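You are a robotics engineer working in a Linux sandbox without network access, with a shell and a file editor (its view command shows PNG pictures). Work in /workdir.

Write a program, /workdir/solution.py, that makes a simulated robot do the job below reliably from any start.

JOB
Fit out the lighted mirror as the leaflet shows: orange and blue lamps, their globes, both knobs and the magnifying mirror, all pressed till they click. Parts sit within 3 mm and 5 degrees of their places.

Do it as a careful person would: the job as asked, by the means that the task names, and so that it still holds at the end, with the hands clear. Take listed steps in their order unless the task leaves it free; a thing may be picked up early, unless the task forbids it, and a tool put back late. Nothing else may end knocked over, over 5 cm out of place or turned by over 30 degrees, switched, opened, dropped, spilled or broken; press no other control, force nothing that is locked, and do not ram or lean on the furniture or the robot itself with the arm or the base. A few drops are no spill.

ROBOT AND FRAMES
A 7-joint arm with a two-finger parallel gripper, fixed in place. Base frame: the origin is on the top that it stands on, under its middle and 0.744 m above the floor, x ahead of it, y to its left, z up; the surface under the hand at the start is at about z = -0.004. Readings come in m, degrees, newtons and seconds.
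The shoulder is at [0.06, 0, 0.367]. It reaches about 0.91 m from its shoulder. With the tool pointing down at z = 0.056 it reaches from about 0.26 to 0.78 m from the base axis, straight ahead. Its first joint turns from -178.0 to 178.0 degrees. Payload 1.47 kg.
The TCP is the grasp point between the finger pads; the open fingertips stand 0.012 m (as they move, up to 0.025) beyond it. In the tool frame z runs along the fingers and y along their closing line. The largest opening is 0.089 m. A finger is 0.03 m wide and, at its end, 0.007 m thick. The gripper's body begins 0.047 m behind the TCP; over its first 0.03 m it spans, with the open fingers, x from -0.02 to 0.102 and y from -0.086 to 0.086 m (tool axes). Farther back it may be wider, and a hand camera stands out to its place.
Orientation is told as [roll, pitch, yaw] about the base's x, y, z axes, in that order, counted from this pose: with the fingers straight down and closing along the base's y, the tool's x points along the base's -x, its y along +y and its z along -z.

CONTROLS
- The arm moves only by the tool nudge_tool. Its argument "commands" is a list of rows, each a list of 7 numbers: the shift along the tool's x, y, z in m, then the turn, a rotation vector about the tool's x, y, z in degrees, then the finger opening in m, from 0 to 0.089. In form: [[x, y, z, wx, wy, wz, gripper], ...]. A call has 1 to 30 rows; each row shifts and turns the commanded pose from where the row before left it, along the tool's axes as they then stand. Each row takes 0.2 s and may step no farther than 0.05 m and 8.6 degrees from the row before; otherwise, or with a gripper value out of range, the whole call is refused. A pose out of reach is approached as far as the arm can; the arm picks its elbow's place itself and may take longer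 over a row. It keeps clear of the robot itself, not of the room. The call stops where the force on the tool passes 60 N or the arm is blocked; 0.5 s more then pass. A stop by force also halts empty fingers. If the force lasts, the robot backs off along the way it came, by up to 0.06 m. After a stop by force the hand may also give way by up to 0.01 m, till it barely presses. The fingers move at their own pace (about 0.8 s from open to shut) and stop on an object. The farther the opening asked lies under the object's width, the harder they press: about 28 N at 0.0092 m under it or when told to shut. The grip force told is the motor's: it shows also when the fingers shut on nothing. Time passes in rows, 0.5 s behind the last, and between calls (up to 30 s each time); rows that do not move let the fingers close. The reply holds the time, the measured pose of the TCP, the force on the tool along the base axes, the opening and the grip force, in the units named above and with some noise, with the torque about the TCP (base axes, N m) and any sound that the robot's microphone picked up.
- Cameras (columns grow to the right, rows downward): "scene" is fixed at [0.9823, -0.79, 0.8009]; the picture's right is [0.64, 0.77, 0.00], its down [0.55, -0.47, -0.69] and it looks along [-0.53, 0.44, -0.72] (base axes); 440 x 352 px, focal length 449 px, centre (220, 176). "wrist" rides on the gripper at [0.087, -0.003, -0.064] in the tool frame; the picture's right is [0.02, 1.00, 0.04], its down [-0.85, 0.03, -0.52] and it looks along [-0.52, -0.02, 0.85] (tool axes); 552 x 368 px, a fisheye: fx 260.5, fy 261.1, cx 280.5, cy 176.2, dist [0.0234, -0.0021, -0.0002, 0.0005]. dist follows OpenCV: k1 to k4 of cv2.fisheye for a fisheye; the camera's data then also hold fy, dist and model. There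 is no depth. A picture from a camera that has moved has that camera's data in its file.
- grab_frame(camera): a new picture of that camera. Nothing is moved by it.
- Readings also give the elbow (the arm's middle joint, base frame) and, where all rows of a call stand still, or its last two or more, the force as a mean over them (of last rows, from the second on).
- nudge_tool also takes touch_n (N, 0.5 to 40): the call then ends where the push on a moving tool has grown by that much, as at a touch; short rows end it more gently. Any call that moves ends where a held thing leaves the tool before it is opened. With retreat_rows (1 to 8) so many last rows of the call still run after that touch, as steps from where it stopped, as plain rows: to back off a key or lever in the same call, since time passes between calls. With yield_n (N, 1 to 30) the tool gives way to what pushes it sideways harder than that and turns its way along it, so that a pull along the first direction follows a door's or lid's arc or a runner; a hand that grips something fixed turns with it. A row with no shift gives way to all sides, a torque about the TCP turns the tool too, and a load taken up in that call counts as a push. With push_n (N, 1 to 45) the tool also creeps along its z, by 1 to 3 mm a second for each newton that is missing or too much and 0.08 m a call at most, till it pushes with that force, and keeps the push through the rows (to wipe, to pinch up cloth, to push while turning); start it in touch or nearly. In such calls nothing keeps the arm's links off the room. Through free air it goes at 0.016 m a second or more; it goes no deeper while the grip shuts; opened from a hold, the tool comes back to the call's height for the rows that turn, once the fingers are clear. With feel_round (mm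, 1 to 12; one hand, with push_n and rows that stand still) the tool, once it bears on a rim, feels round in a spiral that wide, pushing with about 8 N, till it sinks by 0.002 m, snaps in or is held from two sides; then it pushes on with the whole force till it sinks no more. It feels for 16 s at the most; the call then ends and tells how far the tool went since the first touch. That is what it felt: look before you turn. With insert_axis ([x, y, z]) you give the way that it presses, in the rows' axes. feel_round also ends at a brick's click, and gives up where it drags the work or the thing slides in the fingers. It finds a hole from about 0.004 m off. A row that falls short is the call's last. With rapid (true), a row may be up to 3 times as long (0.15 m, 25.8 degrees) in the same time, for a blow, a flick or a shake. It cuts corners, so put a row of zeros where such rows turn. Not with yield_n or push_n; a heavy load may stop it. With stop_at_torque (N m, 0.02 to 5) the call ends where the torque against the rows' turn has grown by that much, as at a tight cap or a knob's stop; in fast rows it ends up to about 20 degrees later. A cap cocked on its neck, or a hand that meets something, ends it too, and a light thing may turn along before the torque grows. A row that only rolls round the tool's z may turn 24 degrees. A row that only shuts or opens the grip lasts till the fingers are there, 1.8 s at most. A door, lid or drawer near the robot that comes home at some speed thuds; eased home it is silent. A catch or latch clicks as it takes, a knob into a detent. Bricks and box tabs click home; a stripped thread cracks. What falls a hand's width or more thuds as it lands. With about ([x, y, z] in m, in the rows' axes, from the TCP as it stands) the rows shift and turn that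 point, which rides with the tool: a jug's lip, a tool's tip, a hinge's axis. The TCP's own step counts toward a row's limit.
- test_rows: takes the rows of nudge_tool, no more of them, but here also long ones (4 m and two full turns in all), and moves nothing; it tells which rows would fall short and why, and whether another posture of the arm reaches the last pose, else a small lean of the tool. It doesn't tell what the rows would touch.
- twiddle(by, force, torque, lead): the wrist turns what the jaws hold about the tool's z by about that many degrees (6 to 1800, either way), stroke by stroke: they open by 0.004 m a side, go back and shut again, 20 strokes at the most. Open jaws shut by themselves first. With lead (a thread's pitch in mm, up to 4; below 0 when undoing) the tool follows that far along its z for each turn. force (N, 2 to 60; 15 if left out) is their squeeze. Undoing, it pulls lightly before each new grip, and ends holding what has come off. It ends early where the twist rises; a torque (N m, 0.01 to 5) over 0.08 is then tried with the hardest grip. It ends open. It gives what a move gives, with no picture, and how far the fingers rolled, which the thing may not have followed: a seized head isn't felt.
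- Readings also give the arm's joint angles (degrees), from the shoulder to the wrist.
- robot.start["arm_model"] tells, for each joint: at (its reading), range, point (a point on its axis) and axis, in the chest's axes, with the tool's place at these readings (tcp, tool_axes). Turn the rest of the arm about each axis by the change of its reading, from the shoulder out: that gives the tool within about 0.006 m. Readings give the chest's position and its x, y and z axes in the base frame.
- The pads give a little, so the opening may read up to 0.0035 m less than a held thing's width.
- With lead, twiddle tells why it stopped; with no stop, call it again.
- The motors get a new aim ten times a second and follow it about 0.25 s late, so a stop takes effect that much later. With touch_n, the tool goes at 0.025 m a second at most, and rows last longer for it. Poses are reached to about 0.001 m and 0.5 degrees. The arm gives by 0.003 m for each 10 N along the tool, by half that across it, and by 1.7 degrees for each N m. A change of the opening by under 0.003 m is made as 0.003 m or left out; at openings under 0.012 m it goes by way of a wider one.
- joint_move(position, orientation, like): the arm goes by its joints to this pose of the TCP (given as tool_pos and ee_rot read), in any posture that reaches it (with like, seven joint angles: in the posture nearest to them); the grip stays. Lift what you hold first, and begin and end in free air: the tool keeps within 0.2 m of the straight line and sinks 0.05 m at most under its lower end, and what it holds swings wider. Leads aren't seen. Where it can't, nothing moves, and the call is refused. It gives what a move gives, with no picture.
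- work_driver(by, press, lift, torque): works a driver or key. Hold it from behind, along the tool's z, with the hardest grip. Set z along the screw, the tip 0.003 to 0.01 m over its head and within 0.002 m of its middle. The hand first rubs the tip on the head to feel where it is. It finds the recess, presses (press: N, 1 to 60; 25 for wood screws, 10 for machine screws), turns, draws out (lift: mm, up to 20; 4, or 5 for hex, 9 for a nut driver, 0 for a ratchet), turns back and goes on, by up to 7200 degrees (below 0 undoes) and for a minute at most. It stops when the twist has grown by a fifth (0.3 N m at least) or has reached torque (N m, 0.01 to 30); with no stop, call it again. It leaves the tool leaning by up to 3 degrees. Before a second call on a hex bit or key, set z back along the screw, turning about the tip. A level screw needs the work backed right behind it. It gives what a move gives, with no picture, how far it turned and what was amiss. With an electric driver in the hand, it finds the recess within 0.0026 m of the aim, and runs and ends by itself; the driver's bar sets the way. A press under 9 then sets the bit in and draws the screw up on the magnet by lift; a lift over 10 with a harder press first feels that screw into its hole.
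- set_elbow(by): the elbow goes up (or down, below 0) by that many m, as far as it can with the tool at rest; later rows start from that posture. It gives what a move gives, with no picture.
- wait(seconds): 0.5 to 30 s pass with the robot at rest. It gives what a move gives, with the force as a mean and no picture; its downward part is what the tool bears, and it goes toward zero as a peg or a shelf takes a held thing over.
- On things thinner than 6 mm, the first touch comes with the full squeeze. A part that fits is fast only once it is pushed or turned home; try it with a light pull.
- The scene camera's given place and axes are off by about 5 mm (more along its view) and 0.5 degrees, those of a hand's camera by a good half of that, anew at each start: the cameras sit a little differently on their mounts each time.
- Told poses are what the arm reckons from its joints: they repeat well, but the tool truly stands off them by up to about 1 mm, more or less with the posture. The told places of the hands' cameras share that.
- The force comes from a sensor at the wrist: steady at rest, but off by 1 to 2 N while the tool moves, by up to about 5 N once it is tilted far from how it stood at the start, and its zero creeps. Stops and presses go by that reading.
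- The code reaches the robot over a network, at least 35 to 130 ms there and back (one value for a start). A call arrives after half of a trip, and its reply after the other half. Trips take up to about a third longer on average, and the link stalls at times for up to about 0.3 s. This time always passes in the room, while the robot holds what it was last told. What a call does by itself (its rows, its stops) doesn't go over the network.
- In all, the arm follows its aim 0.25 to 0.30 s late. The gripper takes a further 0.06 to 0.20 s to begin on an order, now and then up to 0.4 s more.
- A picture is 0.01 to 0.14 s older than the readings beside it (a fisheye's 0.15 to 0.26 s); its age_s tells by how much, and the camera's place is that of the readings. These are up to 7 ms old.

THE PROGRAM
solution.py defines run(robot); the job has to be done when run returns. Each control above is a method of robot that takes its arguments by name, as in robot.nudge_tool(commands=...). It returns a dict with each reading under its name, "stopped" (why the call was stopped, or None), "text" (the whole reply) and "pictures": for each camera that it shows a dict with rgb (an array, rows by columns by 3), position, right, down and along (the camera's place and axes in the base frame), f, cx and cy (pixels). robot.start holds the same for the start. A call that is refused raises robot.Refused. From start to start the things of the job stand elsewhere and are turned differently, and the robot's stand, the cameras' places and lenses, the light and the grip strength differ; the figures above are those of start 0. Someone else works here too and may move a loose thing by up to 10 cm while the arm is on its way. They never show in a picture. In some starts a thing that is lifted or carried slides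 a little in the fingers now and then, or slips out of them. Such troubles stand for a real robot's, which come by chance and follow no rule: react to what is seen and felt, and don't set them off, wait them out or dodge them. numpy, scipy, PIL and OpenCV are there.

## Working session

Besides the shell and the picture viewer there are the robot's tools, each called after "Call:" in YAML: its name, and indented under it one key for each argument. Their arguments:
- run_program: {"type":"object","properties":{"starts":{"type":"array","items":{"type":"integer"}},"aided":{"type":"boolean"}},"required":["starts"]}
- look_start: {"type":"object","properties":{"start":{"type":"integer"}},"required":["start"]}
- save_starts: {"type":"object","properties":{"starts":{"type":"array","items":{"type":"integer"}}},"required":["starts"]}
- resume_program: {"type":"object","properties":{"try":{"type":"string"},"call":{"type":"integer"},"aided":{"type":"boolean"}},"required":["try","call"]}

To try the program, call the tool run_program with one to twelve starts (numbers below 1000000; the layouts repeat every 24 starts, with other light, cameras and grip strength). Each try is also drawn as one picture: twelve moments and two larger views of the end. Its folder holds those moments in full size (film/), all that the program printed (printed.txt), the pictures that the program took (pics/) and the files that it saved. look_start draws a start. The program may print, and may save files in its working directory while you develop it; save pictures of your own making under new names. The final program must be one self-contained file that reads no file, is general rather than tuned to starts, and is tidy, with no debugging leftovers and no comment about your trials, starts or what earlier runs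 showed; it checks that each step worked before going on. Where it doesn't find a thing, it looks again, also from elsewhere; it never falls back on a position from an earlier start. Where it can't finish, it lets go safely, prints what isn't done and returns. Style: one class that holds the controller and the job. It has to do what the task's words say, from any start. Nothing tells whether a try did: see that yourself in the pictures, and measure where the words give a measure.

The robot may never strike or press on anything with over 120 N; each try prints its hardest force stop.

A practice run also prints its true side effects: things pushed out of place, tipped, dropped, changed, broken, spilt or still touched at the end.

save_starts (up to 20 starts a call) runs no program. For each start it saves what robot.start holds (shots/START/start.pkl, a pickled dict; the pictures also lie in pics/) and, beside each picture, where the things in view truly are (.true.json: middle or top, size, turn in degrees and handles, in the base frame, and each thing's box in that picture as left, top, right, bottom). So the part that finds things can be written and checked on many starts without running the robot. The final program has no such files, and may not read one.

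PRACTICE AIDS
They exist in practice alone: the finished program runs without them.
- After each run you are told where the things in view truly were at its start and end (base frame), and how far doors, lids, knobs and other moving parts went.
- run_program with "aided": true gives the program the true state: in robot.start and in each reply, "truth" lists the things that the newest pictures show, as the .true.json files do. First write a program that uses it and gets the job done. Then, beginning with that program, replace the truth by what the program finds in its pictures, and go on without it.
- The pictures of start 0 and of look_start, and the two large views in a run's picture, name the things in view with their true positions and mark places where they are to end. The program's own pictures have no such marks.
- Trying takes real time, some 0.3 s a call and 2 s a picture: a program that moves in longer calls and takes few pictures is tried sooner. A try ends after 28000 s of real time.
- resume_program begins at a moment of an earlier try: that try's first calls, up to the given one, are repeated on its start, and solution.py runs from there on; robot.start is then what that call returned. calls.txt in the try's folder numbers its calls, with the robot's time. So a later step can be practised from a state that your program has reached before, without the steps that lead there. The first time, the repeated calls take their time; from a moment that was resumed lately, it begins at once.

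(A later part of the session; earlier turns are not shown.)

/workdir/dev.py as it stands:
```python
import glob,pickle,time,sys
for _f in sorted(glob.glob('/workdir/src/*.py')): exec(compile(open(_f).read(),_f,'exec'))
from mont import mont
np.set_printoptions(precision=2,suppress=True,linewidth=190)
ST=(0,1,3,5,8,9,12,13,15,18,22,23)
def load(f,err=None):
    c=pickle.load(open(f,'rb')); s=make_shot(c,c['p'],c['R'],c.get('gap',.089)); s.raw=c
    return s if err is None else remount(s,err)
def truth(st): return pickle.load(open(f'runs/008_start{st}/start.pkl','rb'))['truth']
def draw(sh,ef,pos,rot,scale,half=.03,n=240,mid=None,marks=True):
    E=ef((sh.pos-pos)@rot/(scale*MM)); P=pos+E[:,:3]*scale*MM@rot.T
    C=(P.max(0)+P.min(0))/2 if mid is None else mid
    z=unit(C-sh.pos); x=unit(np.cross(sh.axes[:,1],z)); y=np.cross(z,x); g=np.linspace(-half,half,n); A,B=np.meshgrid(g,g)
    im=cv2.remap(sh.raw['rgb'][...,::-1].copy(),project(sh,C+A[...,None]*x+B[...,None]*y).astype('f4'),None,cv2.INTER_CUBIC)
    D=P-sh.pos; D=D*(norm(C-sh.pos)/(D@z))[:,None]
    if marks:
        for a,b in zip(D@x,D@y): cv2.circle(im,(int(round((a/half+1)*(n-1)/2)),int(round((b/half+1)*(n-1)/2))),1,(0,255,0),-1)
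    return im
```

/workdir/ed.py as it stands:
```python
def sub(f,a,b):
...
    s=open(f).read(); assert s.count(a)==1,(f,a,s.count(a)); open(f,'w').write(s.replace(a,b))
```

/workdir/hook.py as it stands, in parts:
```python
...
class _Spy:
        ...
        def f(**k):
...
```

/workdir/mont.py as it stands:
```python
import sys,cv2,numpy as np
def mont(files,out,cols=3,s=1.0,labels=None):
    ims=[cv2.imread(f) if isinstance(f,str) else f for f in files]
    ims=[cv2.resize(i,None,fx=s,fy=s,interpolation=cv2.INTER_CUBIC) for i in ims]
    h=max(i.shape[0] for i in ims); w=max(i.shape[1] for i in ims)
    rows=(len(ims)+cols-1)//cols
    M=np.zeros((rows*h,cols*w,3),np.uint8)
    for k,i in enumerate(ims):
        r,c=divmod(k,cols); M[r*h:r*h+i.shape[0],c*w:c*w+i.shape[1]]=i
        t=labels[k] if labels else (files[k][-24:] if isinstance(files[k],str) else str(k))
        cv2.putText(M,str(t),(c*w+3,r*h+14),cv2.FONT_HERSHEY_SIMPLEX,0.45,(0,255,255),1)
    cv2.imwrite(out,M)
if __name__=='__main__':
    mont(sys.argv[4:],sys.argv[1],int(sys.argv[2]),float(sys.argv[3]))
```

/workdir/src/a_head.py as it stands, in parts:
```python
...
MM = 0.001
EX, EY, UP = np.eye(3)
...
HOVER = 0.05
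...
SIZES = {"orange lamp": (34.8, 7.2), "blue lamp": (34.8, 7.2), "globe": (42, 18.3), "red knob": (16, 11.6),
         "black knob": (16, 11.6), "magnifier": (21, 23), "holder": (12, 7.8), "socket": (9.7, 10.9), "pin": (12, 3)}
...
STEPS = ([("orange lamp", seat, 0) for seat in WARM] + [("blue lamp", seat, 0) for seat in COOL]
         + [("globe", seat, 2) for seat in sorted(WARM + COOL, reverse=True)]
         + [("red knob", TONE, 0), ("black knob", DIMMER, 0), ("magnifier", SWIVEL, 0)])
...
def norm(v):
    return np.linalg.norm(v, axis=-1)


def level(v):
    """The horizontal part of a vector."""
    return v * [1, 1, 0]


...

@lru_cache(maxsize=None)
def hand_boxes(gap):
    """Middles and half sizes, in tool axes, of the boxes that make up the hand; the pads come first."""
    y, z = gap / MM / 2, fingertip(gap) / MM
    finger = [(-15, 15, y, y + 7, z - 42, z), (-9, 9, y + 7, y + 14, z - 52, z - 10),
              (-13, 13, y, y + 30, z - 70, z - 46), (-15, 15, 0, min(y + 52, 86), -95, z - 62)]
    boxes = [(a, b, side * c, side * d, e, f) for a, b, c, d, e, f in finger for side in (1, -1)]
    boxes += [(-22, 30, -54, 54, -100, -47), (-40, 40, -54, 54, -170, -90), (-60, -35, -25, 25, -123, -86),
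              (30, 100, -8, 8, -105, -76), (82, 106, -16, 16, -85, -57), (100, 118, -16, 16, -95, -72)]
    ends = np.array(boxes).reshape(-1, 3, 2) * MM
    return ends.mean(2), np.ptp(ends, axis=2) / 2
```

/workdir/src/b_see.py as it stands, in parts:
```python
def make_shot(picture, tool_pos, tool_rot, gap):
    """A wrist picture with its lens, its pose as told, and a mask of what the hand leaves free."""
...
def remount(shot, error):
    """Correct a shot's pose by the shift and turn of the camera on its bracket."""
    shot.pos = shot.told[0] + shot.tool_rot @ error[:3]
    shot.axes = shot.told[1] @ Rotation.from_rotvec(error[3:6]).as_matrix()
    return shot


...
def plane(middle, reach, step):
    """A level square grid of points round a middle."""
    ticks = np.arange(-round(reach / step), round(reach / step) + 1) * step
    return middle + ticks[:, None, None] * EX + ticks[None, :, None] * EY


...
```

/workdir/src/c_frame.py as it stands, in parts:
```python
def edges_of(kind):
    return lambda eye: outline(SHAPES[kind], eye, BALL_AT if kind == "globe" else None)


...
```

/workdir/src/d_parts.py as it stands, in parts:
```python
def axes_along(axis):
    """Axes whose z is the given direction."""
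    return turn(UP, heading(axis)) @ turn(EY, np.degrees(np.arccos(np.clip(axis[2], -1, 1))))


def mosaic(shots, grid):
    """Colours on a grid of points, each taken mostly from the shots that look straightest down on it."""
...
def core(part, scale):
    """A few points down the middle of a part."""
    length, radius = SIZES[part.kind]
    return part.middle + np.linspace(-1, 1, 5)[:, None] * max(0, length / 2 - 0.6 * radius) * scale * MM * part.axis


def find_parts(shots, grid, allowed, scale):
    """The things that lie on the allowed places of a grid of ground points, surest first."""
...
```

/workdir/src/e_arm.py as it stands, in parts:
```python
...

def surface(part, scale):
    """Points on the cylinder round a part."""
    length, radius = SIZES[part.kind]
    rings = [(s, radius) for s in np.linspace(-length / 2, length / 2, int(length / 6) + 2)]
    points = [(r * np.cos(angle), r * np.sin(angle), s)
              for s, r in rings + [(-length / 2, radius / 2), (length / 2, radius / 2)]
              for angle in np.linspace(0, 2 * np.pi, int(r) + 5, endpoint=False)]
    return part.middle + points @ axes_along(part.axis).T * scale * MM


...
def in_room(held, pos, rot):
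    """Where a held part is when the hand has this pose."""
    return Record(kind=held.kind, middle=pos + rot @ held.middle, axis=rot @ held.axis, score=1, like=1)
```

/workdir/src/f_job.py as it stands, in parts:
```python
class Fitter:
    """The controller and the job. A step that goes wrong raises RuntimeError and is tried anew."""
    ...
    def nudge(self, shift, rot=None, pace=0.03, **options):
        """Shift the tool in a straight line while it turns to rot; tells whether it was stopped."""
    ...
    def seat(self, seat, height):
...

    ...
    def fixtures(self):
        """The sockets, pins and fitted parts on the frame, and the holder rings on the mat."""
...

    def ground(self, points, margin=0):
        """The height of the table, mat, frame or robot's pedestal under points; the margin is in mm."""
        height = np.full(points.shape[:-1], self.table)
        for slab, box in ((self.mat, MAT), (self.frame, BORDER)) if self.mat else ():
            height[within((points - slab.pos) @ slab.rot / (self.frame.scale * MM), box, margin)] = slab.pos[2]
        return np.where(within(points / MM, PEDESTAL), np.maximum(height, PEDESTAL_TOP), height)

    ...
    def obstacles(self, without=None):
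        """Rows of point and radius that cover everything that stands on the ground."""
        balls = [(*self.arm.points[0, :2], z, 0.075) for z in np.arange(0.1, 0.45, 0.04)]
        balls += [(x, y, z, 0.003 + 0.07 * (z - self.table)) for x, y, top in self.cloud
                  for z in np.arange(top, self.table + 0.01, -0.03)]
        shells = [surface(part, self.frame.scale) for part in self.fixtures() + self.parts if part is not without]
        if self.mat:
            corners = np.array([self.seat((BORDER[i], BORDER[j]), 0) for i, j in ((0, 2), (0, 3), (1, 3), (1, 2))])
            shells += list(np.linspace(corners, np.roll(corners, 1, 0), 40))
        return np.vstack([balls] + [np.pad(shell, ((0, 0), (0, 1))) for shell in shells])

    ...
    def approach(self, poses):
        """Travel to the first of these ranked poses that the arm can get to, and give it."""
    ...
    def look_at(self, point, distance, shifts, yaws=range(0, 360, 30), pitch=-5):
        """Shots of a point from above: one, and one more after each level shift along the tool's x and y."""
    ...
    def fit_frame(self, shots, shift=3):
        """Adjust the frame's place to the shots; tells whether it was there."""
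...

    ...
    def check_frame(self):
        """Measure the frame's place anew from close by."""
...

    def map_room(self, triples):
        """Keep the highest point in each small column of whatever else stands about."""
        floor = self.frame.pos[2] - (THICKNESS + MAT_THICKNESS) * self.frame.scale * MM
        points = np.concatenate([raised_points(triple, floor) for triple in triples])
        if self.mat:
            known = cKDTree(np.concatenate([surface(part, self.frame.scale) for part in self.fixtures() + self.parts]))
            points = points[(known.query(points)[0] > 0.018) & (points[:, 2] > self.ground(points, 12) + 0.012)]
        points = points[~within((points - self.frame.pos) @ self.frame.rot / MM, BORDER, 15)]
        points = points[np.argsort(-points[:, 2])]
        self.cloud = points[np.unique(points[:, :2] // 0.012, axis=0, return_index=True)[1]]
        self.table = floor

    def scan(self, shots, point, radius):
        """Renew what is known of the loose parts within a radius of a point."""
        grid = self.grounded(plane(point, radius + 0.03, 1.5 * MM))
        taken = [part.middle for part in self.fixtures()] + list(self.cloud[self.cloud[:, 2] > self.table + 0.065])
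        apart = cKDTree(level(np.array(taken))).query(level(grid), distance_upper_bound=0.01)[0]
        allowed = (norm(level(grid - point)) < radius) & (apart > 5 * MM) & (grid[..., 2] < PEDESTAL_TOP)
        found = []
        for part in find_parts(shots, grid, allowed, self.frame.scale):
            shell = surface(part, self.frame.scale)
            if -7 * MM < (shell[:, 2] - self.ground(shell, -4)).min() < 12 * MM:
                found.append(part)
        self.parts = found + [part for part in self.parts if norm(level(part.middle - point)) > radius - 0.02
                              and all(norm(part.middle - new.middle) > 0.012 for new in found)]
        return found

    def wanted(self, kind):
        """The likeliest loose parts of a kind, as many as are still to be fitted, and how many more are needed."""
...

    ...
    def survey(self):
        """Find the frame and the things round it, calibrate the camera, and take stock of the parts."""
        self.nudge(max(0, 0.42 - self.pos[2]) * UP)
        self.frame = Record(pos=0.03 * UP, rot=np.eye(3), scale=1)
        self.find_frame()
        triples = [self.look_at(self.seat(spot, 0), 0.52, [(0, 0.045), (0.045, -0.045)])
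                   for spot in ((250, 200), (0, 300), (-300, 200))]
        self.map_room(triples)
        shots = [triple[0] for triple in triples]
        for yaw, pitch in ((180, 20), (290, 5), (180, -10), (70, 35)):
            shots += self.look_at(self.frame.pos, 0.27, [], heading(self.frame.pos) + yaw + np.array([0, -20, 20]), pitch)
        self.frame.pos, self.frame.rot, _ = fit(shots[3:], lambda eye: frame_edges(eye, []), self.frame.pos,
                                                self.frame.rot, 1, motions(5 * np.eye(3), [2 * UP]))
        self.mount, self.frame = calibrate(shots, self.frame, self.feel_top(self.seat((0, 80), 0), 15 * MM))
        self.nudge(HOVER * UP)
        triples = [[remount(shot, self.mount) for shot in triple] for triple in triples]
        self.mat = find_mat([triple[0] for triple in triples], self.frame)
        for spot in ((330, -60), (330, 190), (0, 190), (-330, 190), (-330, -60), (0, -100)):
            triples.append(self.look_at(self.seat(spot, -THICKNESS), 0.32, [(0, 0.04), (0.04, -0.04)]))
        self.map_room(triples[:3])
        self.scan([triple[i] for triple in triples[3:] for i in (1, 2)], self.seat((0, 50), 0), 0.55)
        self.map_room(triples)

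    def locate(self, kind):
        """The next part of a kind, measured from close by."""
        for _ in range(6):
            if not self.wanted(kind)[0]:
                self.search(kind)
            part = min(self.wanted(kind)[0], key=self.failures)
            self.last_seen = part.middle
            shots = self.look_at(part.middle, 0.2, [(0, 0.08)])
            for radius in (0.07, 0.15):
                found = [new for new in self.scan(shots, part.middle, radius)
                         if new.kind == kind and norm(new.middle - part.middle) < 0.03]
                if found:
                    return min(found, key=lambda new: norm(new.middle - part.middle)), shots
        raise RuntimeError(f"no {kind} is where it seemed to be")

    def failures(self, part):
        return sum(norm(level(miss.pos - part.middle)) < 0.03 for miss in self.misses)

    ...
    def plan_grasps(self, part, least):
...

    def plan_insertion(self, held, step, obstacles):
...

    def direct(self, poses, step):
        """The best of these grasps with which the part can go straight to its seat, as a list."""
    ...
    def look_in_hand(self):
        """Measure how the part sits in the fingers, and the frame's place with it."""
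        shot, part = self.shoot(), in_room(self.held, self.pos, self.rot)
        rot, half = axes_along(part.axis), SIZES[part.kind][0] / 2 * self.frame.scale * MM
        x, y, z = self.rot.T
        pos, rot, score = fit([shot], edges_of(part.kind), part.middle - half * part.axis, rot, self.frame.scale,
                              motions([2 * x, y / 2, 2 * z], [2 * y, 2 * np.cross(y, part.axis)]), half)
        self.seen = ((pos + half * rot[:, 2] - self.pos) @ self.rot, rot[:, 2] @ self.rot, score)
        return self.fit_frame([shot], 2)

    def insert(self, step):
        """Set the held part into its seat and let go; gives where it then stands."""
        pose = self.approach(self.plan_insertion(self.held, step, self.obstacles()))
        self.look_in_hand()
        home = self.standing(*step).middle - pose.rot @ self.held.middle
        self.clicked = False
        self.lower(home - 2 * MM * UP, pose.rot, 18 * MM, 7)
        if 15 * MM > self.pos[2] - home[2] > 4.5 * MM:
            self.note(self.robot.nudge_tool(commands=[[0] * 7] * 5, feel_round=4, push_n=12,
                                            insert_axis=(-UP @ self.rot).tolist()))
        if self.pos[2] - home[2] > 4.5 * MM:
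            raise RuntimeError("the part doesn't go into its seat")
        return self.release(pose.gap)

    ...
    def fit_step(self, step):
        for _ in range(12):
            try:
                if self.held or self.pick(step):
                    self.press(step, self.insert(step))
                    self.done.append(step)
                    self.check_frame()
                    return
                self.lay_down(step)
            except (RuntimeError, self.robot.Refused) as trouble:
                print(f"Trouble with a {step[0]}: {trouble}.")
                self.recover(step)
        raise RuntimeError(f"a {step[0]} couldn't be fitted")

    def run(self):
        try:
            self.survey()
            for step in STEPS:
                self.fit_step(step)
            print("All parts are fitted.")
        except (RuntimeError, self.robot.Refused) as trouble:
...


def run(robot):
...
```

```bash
            print(f"Stopped: {trouble}. Not fitted: {', '.join(step[0] for step in STEPS if step not in self.done)}.")


def run(robot):
    Fitter(robot).run()
E
python3 - <<'E'
def sub(f,a,b):
    s=open(f).read(); assert s.count(a)==1,(f,a,s.count(a)); open(f,'w').write(s.replace(a,b))
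sub('/workdir/src/a_head.py','FINGERS_DOWN = ','LATTICE = np.array(list(product(np.linspace(-1, 1, 4), repeat=3)))\nFINGERS_DOWN = ')
sub('/workdir/src/b_see.py','    lattice = np.array(list(product(np.linspace(-1, 1, 5), repeat=3)))\n','')
sub('/workdir/src/b_see.py','half * lattice','half * LATTICE')
E
cat > ed.py <<'E'
def sub(f,a,b):
    f='/workdir/src/'+dict(a='a_head',b='b_see',c='c_frame',d='d_parts',e='e_arm',f='f_job')[f]+'.py' if len(f)==1 else f
    s=open(f).read(); assert s.count(a)==1,(f,a,s.count(a)); open(f,'w').write(s.replace(a,b))
E
cat > hook.py <<'E'


# ======== development logging (not part of the final program)
import pickle as _pk, time as _time, traceback as _tb, copy as _copy
np.set_printoptions(precision=1,suppress=True,linewidth=200)
_LOG=open('log.txt','w'); _T0=_time.time(); _SH=[]; _EV=[]; _N=[0]; _D=[0]
def LOG(*a): print('%4d %4d'%(_N[0],_time.time()-_T0),' '*_D[0],*a,file=_LOG,flush=True)
def _fmt(x):
    if isinstance(x,Record):
        if hasattr(x,'kind'): return '%s@%s ax%s s%.2f l%.2f'%(x.kind,(x.middle*1e3).round(1),(x.axis*100).round().astype(int),getattr(x,'score',0),getattr(x,'like',0))
        if hasattr(x,'rgb'): return 'shot%d'%x.n
        if hasattr(x,'cost'): return 'pose%s yaw%d pitch%d roll%d gap%d cost%.1f room%.1f'%((x.pos*1e3).round(1),heading(x.rot[:,1])-90,np.degrees(np.arcsin(x.rot[2,0])),np.degrees(np.arcsin(x.rot[2,1])),x.gap*1e3,x.cost,x.room*1e3)
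        return 'rec'
    if isinstance(x,np.ndarray): return str(x*1e3) if x.shape==(3,) else 'arr'
    if isinstance(x,(list,tuple)): return '['+', '.join(map(_fmt,x[:3 if len(x)<4 else 1]))+('..%d]'%len(x) if len(x)>3 else ']')
    return '%.4g'%x if isinstance(x,float) else str(x)[:60]
class _Spy:
    def __init__(s,r): s.r=r; s.start=r.start; s.Refused=r.Refused
    def __getattr__(s,n):
        def f(**k):
            try: o=getattr(s.r,n)(**k)
            except s.Refused as e: LOG('REFUSED',n,str(e)[:200],np.array(k.get('like',0))); raise
            _N[0]+=1
            if n=='grab_frame': s.last=o
            elif n!='wait' or o.get('heard'):
                extra=[l[:160] for l in o['text'].split('\n') if not l.startswith(('clock','tool_pos','ee_rot','ft_force','torque','finger_','joint angles','elbow','joints allow','chest','mean')) and 'as much as was asked' not in l]
                dq=np.array(o['joint angles'])-k.get('like',o['joint angles'])
                LOG('.',n[:5],np.array(o['tool_pos'])*1e3,'F',np.array(o['ft_force']),'g%.1f'%(o['finger_gap']*1e3),np.array(o['joint angles']).astype(int) if n=='joint_move' else '','DQ%d'%abs(dq).max() if abs(dq).max()>8 else '','STOP' if o['stopped'] else '',*extra)
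            return o
        return f
def _wrap(name):
    f=getattr(Fitter,name)
    def g(self,*a,**k):
        LOG('>',name,*map(_fmt,a)); _D[0]+=1
        if name in ('pick','insert','lay_down','scan','look_in_hand','press'):
            _EV.append((name,_N[0],_copy.deepcopy({n:v for n,v in vars(self).items() if n!='robot'}),[[s.n for s in x] if isinstance(x,list) else x for x in a]))
        try: r=f(self,*a,**k)
        except Exception as e: _D[0]-=1; LOG('!',name,e); raise
        _D[0]-=1
        if name=='scan':
            for p in r: LOG('  ',_fmt(p))
        elif name=='look_in_hand' and hasattr(self,'seen'): LOG('< inhand',self.held.kind,(self.seen[0]-self.held.middle)*1e3,np.degrees(np.cross(self.held.axis,self.seen[1])),'%.2f'%self.seen[2])
        elif name=='survey': LOG('< frame',self.frame.pos*1e3,'%.1f %.3f'%(heading(self.frame.rot[:,0]),self.frame.scale),self.mount*1e3)
        elif r is not None: LOG('<',name,_fmt(r))
        return r
    setattr(Fitter,name,g)
for _n in 'survey look_at approach scan search locate pick lay_down look_in_hand insert feel_top press recover fit_step check_frame find_frame map_room'.split():
    if hasattr(Fitter,_n): _wrap(_n)
_shoot=Fitter.shoot
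def _sh(self):
    s=_shoot(self); s.n=_N[0]; o=self.robot.last
    c={k:v for k,v in o['pictures']['wrist'].items() if k!='rgb'}; c.update(p=self.pos,R=self.rot,gap=round(self.gap,3),n=s.n,truth=o.get('truth')); _SH.append(c); LOG('shot',s.n); return s
Fitter.shoot=_sh
_fit=fit
def fit(shots,ef,pos,rot,scale,spread,*a,**k):
    r=_fit(shots,ef,pos,rot,scale,spread,*a,**k); st=_tb.extract_stack(limit=3)
    if st[1].name=='fit_frame' or st[0].name=='pick': LOG('fit',st[1].name,(r[0]-pos)*1e3,'%.1fdeg'%np.degrees(Rotation.from_matrix(r[1]@rot.T).magnitude()),'s%.2f'%r[2])
    return r
def run(robot):
    try: Fitter(_Spy(robot)).run()
    except Exception: print(_tb.format_exc()[-900:])
    finally: _pk.dump((_SH,_EV),open('log.pkl','wb')); print('calls',_N[0],'secs',int(_time.time()-_T0))
E
cat > mk.sh <<'E'
#!/bin/bash
# mk.sh [extra python appended]  -> dev build with logging
cd /workdir; cat src/*.py hook.py > solution.py; echo "$1" >> solution.py; python3 -m py_compile solution.py
E
chmod +x mk.sh; ./mk.sh 'STEPS=STEPS[:2]'
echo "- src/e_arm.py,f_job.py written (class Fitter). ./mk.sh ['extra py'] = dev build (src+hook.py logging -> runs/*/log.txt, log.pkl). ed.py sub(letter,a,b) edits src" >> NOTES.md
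```

```text
(no output)
```

Call:
run_program:
  starts: [0]
  aided: true

```text
start 0: the program ran to its end; ended at 317 s after 214 calls; force stops 0; side effects: none; picture: runs/021_start0/film.png
truly, at the start (base frame, m): mirror frame middle [0.489, -0.277, 0.022], turned 97.0 degrees; warm lamp middle [0.4, 0.088, 0.003], turned 161.0 degrees; lamp globe middle [0.641, -0.569, 0.025], turned -23.0 degrees; cool lamp middle [0.348, 0.087, 0.003], turned 11.0 degrees; lamp globe middle [0.642, -0.51, 0.025], turned -94.0 degrees; warm lamp middle [0.469, -0.111, 0.011], turned 85.0 degrees; lamp globe middle [0.354, -0.654, 0.014], turned 177.0 degrees; cool lamp middle [0.389, 0.06, 0.003], turned 104.0 degrees; lamp globe middle [0.398, -0.478, 0.025], turned 18.0 degrees; cool lamp middle [0.516, -0.094, 0.011], turned 179.0 degrees; lamp globe middle [0.228, -0.569, 0.017], turned 171.0 degrees; warm lamp middle [0.584, 0.034, 0.011], turned 84.0 degrees; lamp globe middle [0.483, -0.486, 0.025], turned -150.0 degrees; cool lamp middle [0.457, 0.1, 0.003], turned 141.0 degrees; lamp globe middle [0.327, -0.226, 0.025], turned 118.0 degrees; warm lamp middle [0.419, 0.011, 0.011], turned 148.0 degrees
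truly, at the end (base frame, m): mirror frame middle [0.489, -0.277, 0.022], turned 97.0 degrees; warm lamp middle [0.384, -0.182, 0.047], turned -132.0 degrees; lamp globe middle [0.641, -0.569, 0.025], turned -23.0 degrees; cool lamp middle [0.348, 0.087, 0.003], turned 11.0 degrees; lamp globe middle [0.642, -0.51, 0.025], turned -94.0 degrees; warm lamp middle [0.469, -0.111, 0.011], turned 85.0 degrees; lamp globe middle [0.354, -0.654, 0.014], turned 177.0 degrees; cool lamp middle [0.389, 0.06, 0.003], turned 104.0 degrees; lamp globe middle [0.398, -0.478, 0.025], turned 18.0 degrees; cool lamp middle [0.516, -0.094, 0.011], turned 179.0 degrees; lamp globe middle [0.228, -0.569, 0.017], turned 171.0 degrees; warm lamp middle [0.584, 0.034, 0.011], turned 84.0 degrees; lamp globe middle [0.483, -0.486, 0.025], turned -150.0 degrees; cool lamp middle [0.457, 0.1, 0.003], turned 141.0 degrees; lamp globe middle [0.327, -0.226, 0.025], turned 118.0 degrees; warm lamp middle [0.41, -0.395, 0.047], turned -93.0 degrees
All parts are fitted.
calls 214 secs 356
```

```bash
cd /workdir && grep -v -e '\. joint' -e ' shot ' -e '> approach' -e '< look_at' runs/021_start0/log.txt | awk '/fit_step/{f=1} f||!/\. nudge/' | cut -c1-150 | head -130; grep -c DQ runs/021_start0/log.txt
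```

```text
   0    0  > survey
   1    1   > find_frame
   1    1    > look_at [ 394.7 -143.6    0. ] 0.55 [] [160]
   5    6     < approach pose[ 504.2 -186.7  450. ] yaw-200 pitch-4 roll0 gap89 cost5.8 room20.0
   7    8    fit fit_frame [-1.   1.7  0. ] 0.8deg s0.99
   7    8   > look_at [255.4 -53.   30. ] 0.52 [[0, 0.045], [0.045, -0.045]]
   8   11    < approach pose[340.4 -88.3 452.3] yaw-210 pitch-5 roll0 gap89 cost5.2 room20.0
  16   17   > look_at [ 185.8 -313.2   30. ] 0.52 [[0, 0.045], [0.045, -0.045]]
  19   21    < approach pose[ 197.8 -404.4  452.3] yaw90 pitch-5 roll0 gap89 cost5.2 room20.0
  27   28   > look_at [ 320.7 -599.2   30. ] 0.52 [[0, 0.045], [0.045, -0.045]]
  30   31    < approach pose[ 229.5 -611.2  452.3] yaw0 pitch-5 roll0 gap89 cost5.5 room20.0
  38   37   > map_room [[shot10, shot13, shot16], [shot21, shot24, shot27], [shot32, shot35, shot38]]
  38   45   > look_at [ 483.6 -277.5   30. ] 0.27 [] [150153.5 130153.5 170153.5] 20
  42   52    < approach pose[ 435.3 -224.8  208.8] yaw-229 pitch19 roll0 gap89 cost5.7 room20.0
  44   54   > look_at [ 483.6 -277.5   30. ] 0.27 [] [260153.5 240153.5 280153.5] 5
  48   58    < approach pose[ 474.9 -298.7  221.2] yaw-119 pitch5 roll0 gap89 cost5.6 room20.0
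  50   59   > look_at [ 483.6 -277.5   30. ] 0.27 [] [150153.5 130153.5 170153.5] -10
  53   62    < approach pose[ 510.2 -285.2  220.6] yaw-189 pitch-10 roll0 gap89 cost5.3 room20.0
  55   63   > look_at [ 483.6 -277.5   30. ] 0.27 [] [40153.5 20153.5 60153.5] 35
  60   68    < approach pose[ 538.4 -176.   184.2] yaw60 pitch35 roll0 gap89 cost5.6 room20.0
  62   71   > feel_top [ 407.  -286.6   31.2] 0.015
  64   75    < approach pose[ 407.  -286.6   55.5] yaw45 pitch0 roll0 gap0 cost0.4 room20.0
  66   81   < feel_top 0.0293
  67   91   > look_at [509.1  60.8   4.2] 0.32 [[0, 0.04], [0.04, -0.04]]
  69   96    < approach pose[519.4  44.2 242.5] yaw90 pitch-5 roll0 gap89 cost5.2 room20.0
  77  102   > look_at [257.9  30.4   4.2] 0.32 [[0, 0.04], [0.04, -0.04]]
  79  105    < approach pose[330.    0.7 226.6] yaw-210 pitch-19 roll0 gap89 cost6.3 room20.0
  87  112   > look_at [ 298.  -301.2    4.2] 0.32 [[0, 0.04], [0.04, -0.04]]
  89  114    < approach pose[ 315.3 -310.3  242.5] yaw-240 pitch-5 roll0 gap89 cost5.2 room20.0
  97  120   > look_at [ 338.1 -632.7    4.2] 0.32 [[0, 0.04], [0.04, -0.04]]
  99  123    < approach pose[ 354.7 -622.4  242.5] yaw-180 pitch-5 roll0 gap89 cost5.5 room20.0
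 107  129   > look_at [ 589.3 -602.4    4.2] 0.32 [[0, 0.04], [0.04, -0.04]]
 110  133    < approach pose[ 579.  -525.1  226.6] yaw-90 pitch-19 roll0 gap89 cost6.5 room20.0
 118  139   > look_at [ 589.4 -265.9    4.2] 0.32 [[0, 0.04], [0.04, -0.04]]
 120  141    < approach pose[ 588.7 -246.4  242.5] yaw-120 pitch-5 roll0 gap89 cost5.3 room20.0
 128  147   > map_room [[shot10, shot13, shot16], [shot21, shot24, shot27], [shot32, shot35, shot38]]
 128  155   > scan [shot74..12] [ 438.7 -284.2   29.3] 0.55
 128  173      red knob@[512.6  99.7   4.4] ax[  0   0 100] s0.95 l0.68
 128  173      black knob@[473.1  44.2  11.6] ax[  0   0 100] s0.92 l0.54
 128  173      orange lamp@[418.3   9.7  10.7] ax[-50 -85  14] s0.88 l0.81
 128  173      blue lamp@[516.3 -94.4  12.1] ax[ -6 100  -2] s0.88 l0.80
 128  173      globe@[ 354.6 -653.4   15.1] ax[  -2 -100    2] s0.86 l0.21
 128  173      globe@[ 397.9 -478.3   25.3] ax[  0   0 100] s0.86 l0.50
 128  173      orange lamp@[ 471.  -111.8   12.8] ax[100  -4  -3] s0.86 l0.73
 128  173      globe@[ 483.4 -486.4   25.3] ax[  0   0 100] s0.86 l0.59
 128  173      blue lamp@[389.5  61.1   2. ] ax[98 18  4] s0.85 l0.84
 128  173      globe@[ 642.1 -510.9   25. ] ax[  0   0 100] s0.84 l0.27
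 128  173      red knob@[399.5 145.8   2. ] ax[  0   0 100] s0.82 l0.65
 128  173      magnifier@[ 365.8 -110.8   14.6] ax[  0   0 100] s0.81 l0.42
 128  173      orange lamp@[584.9  33.7  12. ] ax[-97  19 -18] s0.81 l0.71
 128  173      globe@[ 640.8 -571.6   21.4] ax[  0   0 100] s0.80 l0.52
 128  173      globe@[ 229.1 -569.4   17. ] ax[  0   0 100] s0.78 l0.43
 128  173      orange lamp@[400.3  86.8   4.1] ax[ 20  96 -18] s0.73 l0.88
 128  173      globe@[ 349.6 -406.8   23. ] ax[  0   0 100] s0.72 l0.59
 128  173      blue lamp@[348.7  86.6   4. ] ax[-14  98 -12] s0.72 l0.88
 128  173      blue lamp@[457.8  99.3   2.9] ax[53 84 -5] s0.68 l0.87
 128  173      globe@[ 328.7 -226.5   25.7] ax[  0   0 100] s0.67 l0.46
 128  173      globe@[ 452.8 -174.4   53.5] ax[  0   0 100] s0.64 l0.43
 128  173   > map_room [[shot10, shot13, shot16]..9]
 128  197  < frame [ 488.9 -278.1   29.3] 96.9 1.012 [ 4.1 -0.8 -1.6  1.8  0.5 -1.5]
 128  197  > fit_step [orange lamp, [-106, 91.5], 0]
 128  197   > pick [orange lamp, [-106, 91.5], 0]
 128  197    > locate orange lamp
 128  197     > look_at [418.3   9.7  10.7] 0.2 [[0, 0.08]]
 131  215      < approach pose[381.3  -6.2 138.6] yaw-90 pitch-5 roll0 gap89 cost5.4 room20.0
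 134  217      . nudge [461.8  -6.9 138.3] F [0.4 0.3 0.2] g88.5   
 136  219     > scan [shot133, shot136] [418.3   9.7  10.7] 0.07
 136  220        black knob@[472.4  44.9  13.2] ax[  0   0 100] s0.85 l0.63
 136  220        blue lamp@[389.4  59.9   2. ] ax[97 25  5] s0.84 l0.81
 136  220        orange lamp@[418.9  10.3  10.9] ax[-59 -80  -6] s0.80 l0.82
 136  220    < locate [orange lamp@[418.9  10.3  10.9] ax[-59 -80  -6] s0.80 l0.82, [shot133, shot136]]
 137  223    . nudge [461.3  -6.9 138.4] F [0.2 0.2 0.2] g26.5   
 140  226    < approach pose[409.5  -2.5  33.4] yaw-126 pitch41 roll0 gap26 cost2.6 room4.3
 142  228    fit fit_part [ 0.   0.9 -0.1] 0.0deg s0.74
 142  228    fit fit_part [-0.2  0.8  1.4] 1.3deg s0.79
 143  230    . nudge [410.3  -1.5  39.6] F [-0.8  0.8  0.9] g26.5   
 144  231    . nudge [409.2  -1.9  33.1] F [-0.4  0.6  0.9] g26.5   
 145  232    . nudge [409.2  -1.9  33. ] F [-0.4  0.6  0.9] g14.0   
 146  234    . nudge [408.9  -1.4  82.4] F [-0.6  0.8  0.8] g14.0   
 146  234   < pick True
 146  234   > insert [orange lamp, [-106, 91.5], 0]
 152  244    < approach pose[ 403.9 -418.    62.9] yaw75 pitch-51 roll0 gap22 cost2.9 room3.3
 152  244    > look_in_hand
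 154  246     fit fit_frame [-1.1 -1.2  0. ] 0.1deg s0.80
 154  246    < inhand orange lamp [-5.1 -0.   4.1] [-1.6  0.6  2. ] 0.42
 155  248    . nudge [ 402.5 -419.8   77.7] F [-0.5  0.4  2.3] g13.5   
 156  251    . nudge [ 402.7 -419.5   69.2] F [-1.1  0.9  2.8] g13.5   STOP
 157  261    . nudge [ 403.2 -418.1   60.5] F [-0.5  0.6  3.3] g13.5   STOP the tool went since the first touch: [0.0005, 0.0016, -0.0086] heard: snap
 158  263    . nudge [ 403.2 -418.1   60.4] F [-1.   0.4  2.3] g22.7   
 159  264    . nudge [ 403.4 -418.4  110.3] F [-1.1  0.3  1.8] g22.7   
 159  264   < insert orange lamp@[ 409.3 -395.5   46.3] ax[ -1  -2 100] s1.00 l1.00
 159  264   > press [orange lamp, [-106, 91.5], 0] orange lamp@[ 409.3 -395.5   46.3] ax[ -1  -2 100] s1.00 l1.00
 159  264    > feel_top [ 409.3 -395.5   64.5] 0.005
 160  265     . nudge [ 402.8 -419.   110.4] F [-1.2  0.5  2.1] g0.0   
 163  268     < approach pose[ 409.3 -395.5   88.8] yaw-255 pitch0 roll0 gap0 cost0.4 room20.0
 164  270     . nudge [ 409.5 -395.7   93.8] F [0.1 0.2 0.1] g0.0   
 165  273     . nudge [ 409.2 -395.7   89.1] F [ 0.  -0.1  0.4] g0.0   STOP
 165  273    < feel_top 0.0648
 166  274    . nudge [ 408.8 -395.   138.2] F [-0.2  0.2 -0.4] g0.0   
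 166  274   > check_frame
 166  274    > look_at [ 487.8 -279.3   29.3] 0.28 []
 167  275     . nudge [ 409.2 -395.3  138.9] F [ 0.3 -0.1  0.2] g88.7   
 169  277     < approach pose[ 492.5 -293.4  230.8] yaw-240 pitch-5 roll0 gap89 cost5.1 room20.0
 171  279    fit fit_frame [1.1 0.9 0. ] 0.1deg s0.97
 171  279  > fit_step [orange lamp, [106, 91.5], 0]
 171  279   > pick [orange lamp, [106, 91.5], 0]
 171  279    > locate orange lamp
 171  279     > look_at [400.3  86.8   4.1] 0.2 [[0, 0.08]]
 174  284      < approach pose[384.4 123.8 132. ] yaw-180 pitch-5 roll0 gap89 cost5.3 room20.0
 177  286      . nudge [384.2  43.2 131.7] F [ 0.1 -0.3  0.2] g88.7   
 179  288     > scan [shot176, shot179] [400.3  86.8   4.1] 0.07
 179  290        blue lamp@[390.   60.1   3.6] ax[97 23  8] s0.84 l0.74
 179  290        orange lamp@[400.3  88.1   2.9] ax[30 95  8] s0.82 l0.81
 179  290        blue lamp@[457.7  99.4   2.8] ax[55 83 -5] s0.78 l0.84
 179  290        blue lamp@[348.5  87.    3.9] ax[-16  98 -10] s0.78 l0.85
 179  290    < locate [orange lamp@[400.3  88.1   2.9] ax[30 95  8] s0.82 l0.81, [shot176, shot179]]
 180  294    . nudge [383.7  44.1 132. ] F [0.  0.  0.5] g20.0   
 182  296    < approach pose[404.9 102.9  26. ] yaw-107 pitch-24 roll0 gap20 cost1.8 room4.3
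 184  297    fit fit_part [-0.2 -0.6  0.4] 0.0deg s0.82
 184  298    fit fit_part [ 0.8 -0.9  2.2] 7.0deg s0.84
 185  300    . nudge [405.  102.5  30.9] F [ 0.8 -0.8 -0.7] g20.0   
 186  301    . nudge [404.9 102.1  26.8] F [ 0.6 -0.3 -0.8] g20.0   
 187  303    . nudge [404.9 102.1  26.7] F [ 0.5 -0.4 -0.9] g14.0   
 188  304    . nudge [404.2 101.6  76.5] F [ 0.8 -0.5 -1.1] g14.0   
 188  304   < pick True
 188  304   > insert [orange lamp, [106, 91.5], 0]
 193  313    < approach pose[ 372.9 -202.4   65.4] yaw-120 pitch60 roll0 gap22 cost3.1 room3.1
 193  313    > look_in_hand
 195  315     fit fit_frame [-0.6  0.1  0. ] 0.0deg s0.94
 195  315    < inhand orange lamp [ 1.5 -0.2 -1.9] [-0.8 -5.8 -1.4] 0.56
2
```

```bash
cd /workdir && ls runs/021_start0/pics | sed -n 5,12p | tr '\n' ' '; grep DQ runs/021_start0/log.txt; tail -22 runs/021_start0/log.txt | grep nudge | cut -c1-170; cat >> dev.py <<'E'
class Run:
    def __init__(s,name):
        s.dir=glob.glob(f'/workdir/runs/{name}*')[0] if '_' not in name else f'/workdir/runs/{name}'
        SH,s.ev=pickle.load(open(s.dir+'/log.pkl','rb')); fs=sorted(glob.glob(s.dir+'/pics/*_wrist.png'),key=lambda f:int(f.split('/')[-1].split('_')[0]))[1:]
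        s.sh={c['n']:dict(c,file=f) for c,f in zip(SH,fs)}; s.mount=s.ev[-1][2]['mount'] if s.ev else np.zeros(6)
    def shot(s,n):
        c=dict(s.sh[n]); c['rgb']=cv2.imread(c['file'])[...,::-1].copy(); q=remount(make_shot(c,c['p'],c['R'],c['gap']),s.mount); q.raw=c; q.n=n; return q
    def after(s,n): return s.shot(min(k for k in s.sh if k>n))
    def events(s,name):
        for e in s.ev:
            if e[0]==name:
                j=Fitter.__new__(Fitter); vars(j).update(e[2]); yield e[1],j,e[3]
E
cat > t15.py <<'E'
from dev import *
r=Run('021'); ims=[]
for n,j,a in r.events('look_in_hand'):
    s=r.after(n); p=in_room(j.held,s.raw['p'],s.raw['R']); ims+=[s.raw['rgb'][...,::-1],draw(s,edges_of(p.kind),p.middle-p.axis*SIZES[p.kind][0]/2*MM*j.frame.scale,axes_along(p.axis),j.frame.scale,n=368)]
n,j,a=next(r.events('pick')); S=[r.shot(k) for k in (74,77,84,94,104,115,125,7)]
g=plane(np.array([.4,-.27,0]),.55,.002)[100:468]; im=(mosaic(S,g)*.8).astype('u1')[...,::-1].copy(); print(len(j.cloud),len(j.obstacles()))
for p in j.cloud: cv2.circle(im,tuple(((p-g[0,0])[1::-1]/.002).astype(int).tolist()),2,cv2.applyColorMap(np.uint8([[np.clip(p[2]/.3*255,0,255)]]),cv2.COLORMAP_JET)[0,0].tolist(),-1)
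mont([ims[0],ims[2],im,ims[1],ims[3]],'v/a.png',3)
import cProfile,pstats
j.robot=None; part=j.wanted('orange lamp')[0][0]
cProfile.run('P=j.plan_grasps(part,.001); D=j.direct(P,STEPS[0])','/tmp/p'); pstats.Stats('/tmp/p').sort_stats('cumtime').print_stats(12)
E
python3 t15.py | cut -c1-130 | grep -v '^$'
```

```text
008_wrist.json 008_wrist.png 012_wrist.json 012_wrist.png 015_wrist.json 015_wrist.png 018_wrist.json 018_wrist.png  130  215       . joint [381.1  -5.9 138.9] F [ 0.3 -0.1 -0.1] g88.5 [ -7  -4   8 159 -10  25 -80] DQ8 
 131  215       . joint [381.5  -6.1 138.9] F [ 0.4 -0.1 -0.1] g88.5 [ -7  -4   8 159 -10  25 -80] DQ8 
 204  337     . nudge [ 383.7 -182.    94.4] F [ 0.3  0.2 -0.1] g0.0   
 205  339     . nudge [ 384.  -181.8   90. ] F [-0.1 -0.1  1. ] g0.0   STOP
 206  342    . nudge [ 383.7 -182.    89.7] F [-0.2 -0.3  8.6] g0.0   
 207  346    . nudge [ 383.5 -182.2   89.6] F [-0.1  0.  14.5] g0.0   
 208  349    . nudge [ 383.3 -182.1   88.7] F [ 0.6 -1.  20.2] g0.0    heard: snap
 209  351    . nudge [ 378.7 -179.6  128.3] F [-0.1 -0.3  0.2] g0.0   
 210  352     . nudge [ 378.8 -179.7  128.3] F [-0.1 -0.4  0.3] g88.7   
1084 8152
Mon Jan  4 19:29:51 2027    /tmp/p
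         303245 function calls in 1.158 seconds
   Ordered by: cumulative time
   List reduced from 202 to 12 due to restriction <12>
   ncalls  tottime  percall  cumtime  percall filename:lineno(function)
        1    0.000    0.000    1.158    1.158 {built-in method builtins.exec}
        1    0.000    0.000    1.158    1.158 <string>:1(<module>)
        3    0.008    0.003    1.113    0.371 /workdir/src/f_job.py:133(rank)
        1    0.000    0.000    1.051    1.051 /workdir/src/f_job.py:298(plan_grasps)
        6    0.085    0.014    0.447    0.075 /workdir/src/e_arm.py:23(inverse)
      784    0.029    0.000    0.427    0.001 /workdir/src/f_job.py:106(hand_room)
        2    0.000    0.000    0.300    0.150 /workdir/src/e_arm.py:36(postures)
      784    0.178    0.000    0.259    0.000 /workdir/src/e_arm.py:57(hand_distance)
      737    0.037    0.000    0.169    0.000 /workdir/src/e_arm.py:67(grasps)
      182    0.088    0.000    0.140    0.001 /workdir/src/e_arm.py:12(forward)
      787    0.029    0.000    0.133    0.000 /workdir/src/f_job.py:85(ground)
```

View /workdir/v/a.png

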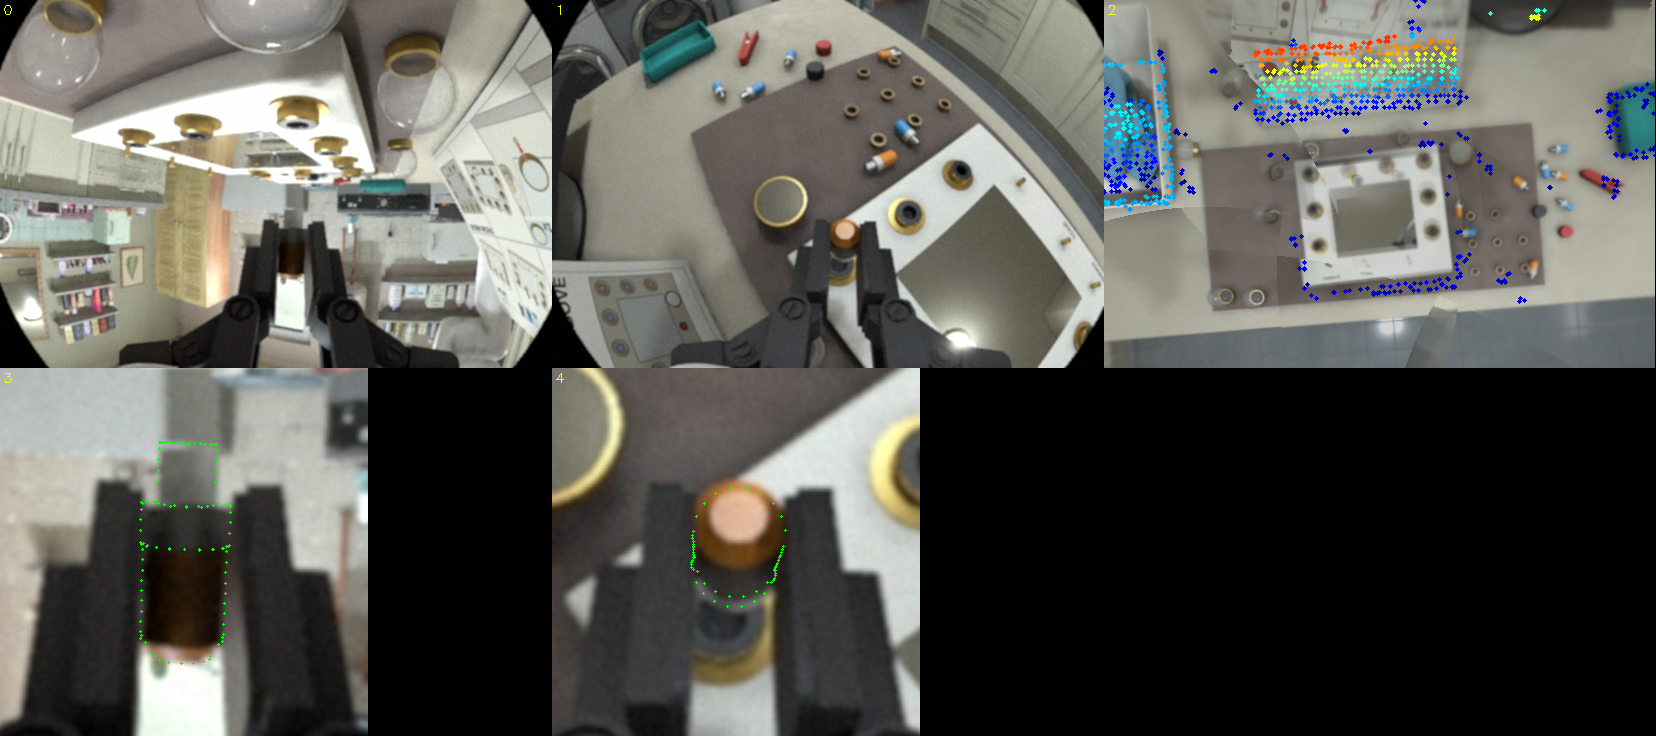

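```bash
cd /workdir && python3 - <<'E'
from ed import sub
sub('f','''            known = cKDTree(np.concatenate([surface(part, self.frame.scale) for part in self.fixtures() + self.parts]))
            points = points[(known.query(points)[0] > 0.018) & (points[:, 2] > self.ground(points, 12) + 0.012)]
''','''            known = (self.shell(self.fixtures() + self.parts).query(points)[0] < 0.025) | (self.ground(points, 15) > floor)
            points = points[points[:, 2] > floor + np.where(known, 0.06, 0.015)]
''')
sub('f','''    def ground(self''','''    def shell(self, parts):
        return cKDTree(np.concatenate([surface(part, self.frame.scale) for part in parts]))

    def ground(self''')
sub('f','''        found = []
        for part in find_parts(shots, grid, allowed, self.frame.scale):
            shell = surface(part, self.frame.scale)
            if -7 * MM < (shell[:, 2] - self.ground(shell, -4)).min() < 12 * MM:
''','''        found, fixed = [], self.shell(self.fixtures())
        for part in find_parts(shots, grid, allowed, self.frame.scale):
            shell = surface(part, self.frame.scale)
            if (-7 * MM < (shell[:, 2] - self.ground(shell, -4)).min() < 12 * MM
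                    and fixed.query(core(part, self.frame.scale))[0].min() > 0.5 * SIZES[part.kind][1] * MM):
''')
sub('f','self.look_at(part.middle, 0.2, [(0, 0.08)])','self.look_at(part.middle, 0.19, [(0, 0.11), (-0.08, -0.055)])')
sub('f','''        return self.fit_frame([shot], 2)
''','''        before = self.frame.pos, self.frame.rot
        there = self.fit_frame([shot], 2) and norm(self.frame.pos - before[0]) < 3 * MM
        self.frame.pos, self.frame.rot = before
        return there
''')
sub('f','''        self.look_in_hand()
''','''        if not self.look_in_hand():
            self.check_frame()
            pose = self.approach(self.plan_insertion(self.held, step, self.obstacles()))
''')
sub('f','''                    self.check_frame()
                    return''','''                    return''')
sub('f','''        if self.pos[2] - home[2] > 4.5 * MM:
            raise''','''        if self.pos[2] - home[2] > 4.5 * MM and not self.clicked:
            raise''')
sub('f','''        self.nudge(HOVER * UP)
        if not self.clicked and''','''        self.nudge((0.03 + max(0, push[2]) / 2000) * UP + outward * max(0, push[2]) / 4000)
        if norm(level(part.middle - self.seat(seat, 0))) > 1.5 * MM:
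            self.check_frame()
        if not self.clicked and''')
sub('f','''            print("All parts are fitted.")''','''            self.look_at(self.frame.pos, 0.35, [])
            print("All parts are fitted.")''')
sub('f','''        return sum(norm(level(miss.pos - part.middle)) < 0.03 for miss in self.misses)''','''        return sum(norm(level(miss.pos + 0.02 * miss.rot[:, 2] - part.middle)) < 0.025 for miss in self.misses)''')
sub('f','''        balls += [(x, y, z, 0.003 + 0.07 * (z - self.table)) for x, y, top in self.cloud
                  for z in np.arange(top, self.table + 0.01, -0.03)]
''','''        under = np.concatenate([self.cloud - depth * UP for depth in np.arange(0, 0.3, 0.03)])
        under = under[under[:, 2] > self.table + 0.01]
''')
sub('f','''        return np.vstack([balls] + [np.pad(shell, ((0, 0), (0, 1))) for shell in shells])''','''        return np.vstack([balls, np.c_[under, 0.003 + 0.07 * (under[:, 2] - self.table)],
                          *(np.c_[shell, np.zeros(len(shell))] for shell in shells)])''')
sub('e','''def surface(part, scale):
    """Points on the cylinder round a part."""
    length, radius = SIZES[part.kind]
    rings = [(s, radius) for s in np.linspace(-length / 2, length / 2, int(length / 6) + 2)]
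    points = [(r * np.cos(angle), r * np.sin(angle), s)
              for s, r in rings + [(-length / 2, radius / 2), (length / 2, radius / 2)]
              for angle in np.linspace(0, 2 * np.pi, int(r) + 5, endpoint=False)]
    return part.middle + points @ axes_along(part.axis).T * scale * MM
''','''@lru_cache(maxsize=None)
def cylinder(length, radius):
    rings = [(s, radius) for s in np.linspace(-length / 2, length / 2, int(length / 6) + 2)]
    return np.array([(r * np.cos(angle), r * np.sin(angle), s)
                     for s, r in rings + [(-length / 2, radius / 2), (length / 2, radius / 2)]
                     for angle in np.linspace(0, 2 * np.pi, int(r) + 5, endpoint=False)])


def surface(part, scale):
    """Points on the cylinder round a part."""
    return part.middle + cylinder(*SIZES[part.kind]) @ axes_along(part.axis).T * scale * MM
''')
sub('hook.py',"abs(dq).max()>8","abs(dq).max()>15")
E
./mk.sh
```

```text
(no output)
```

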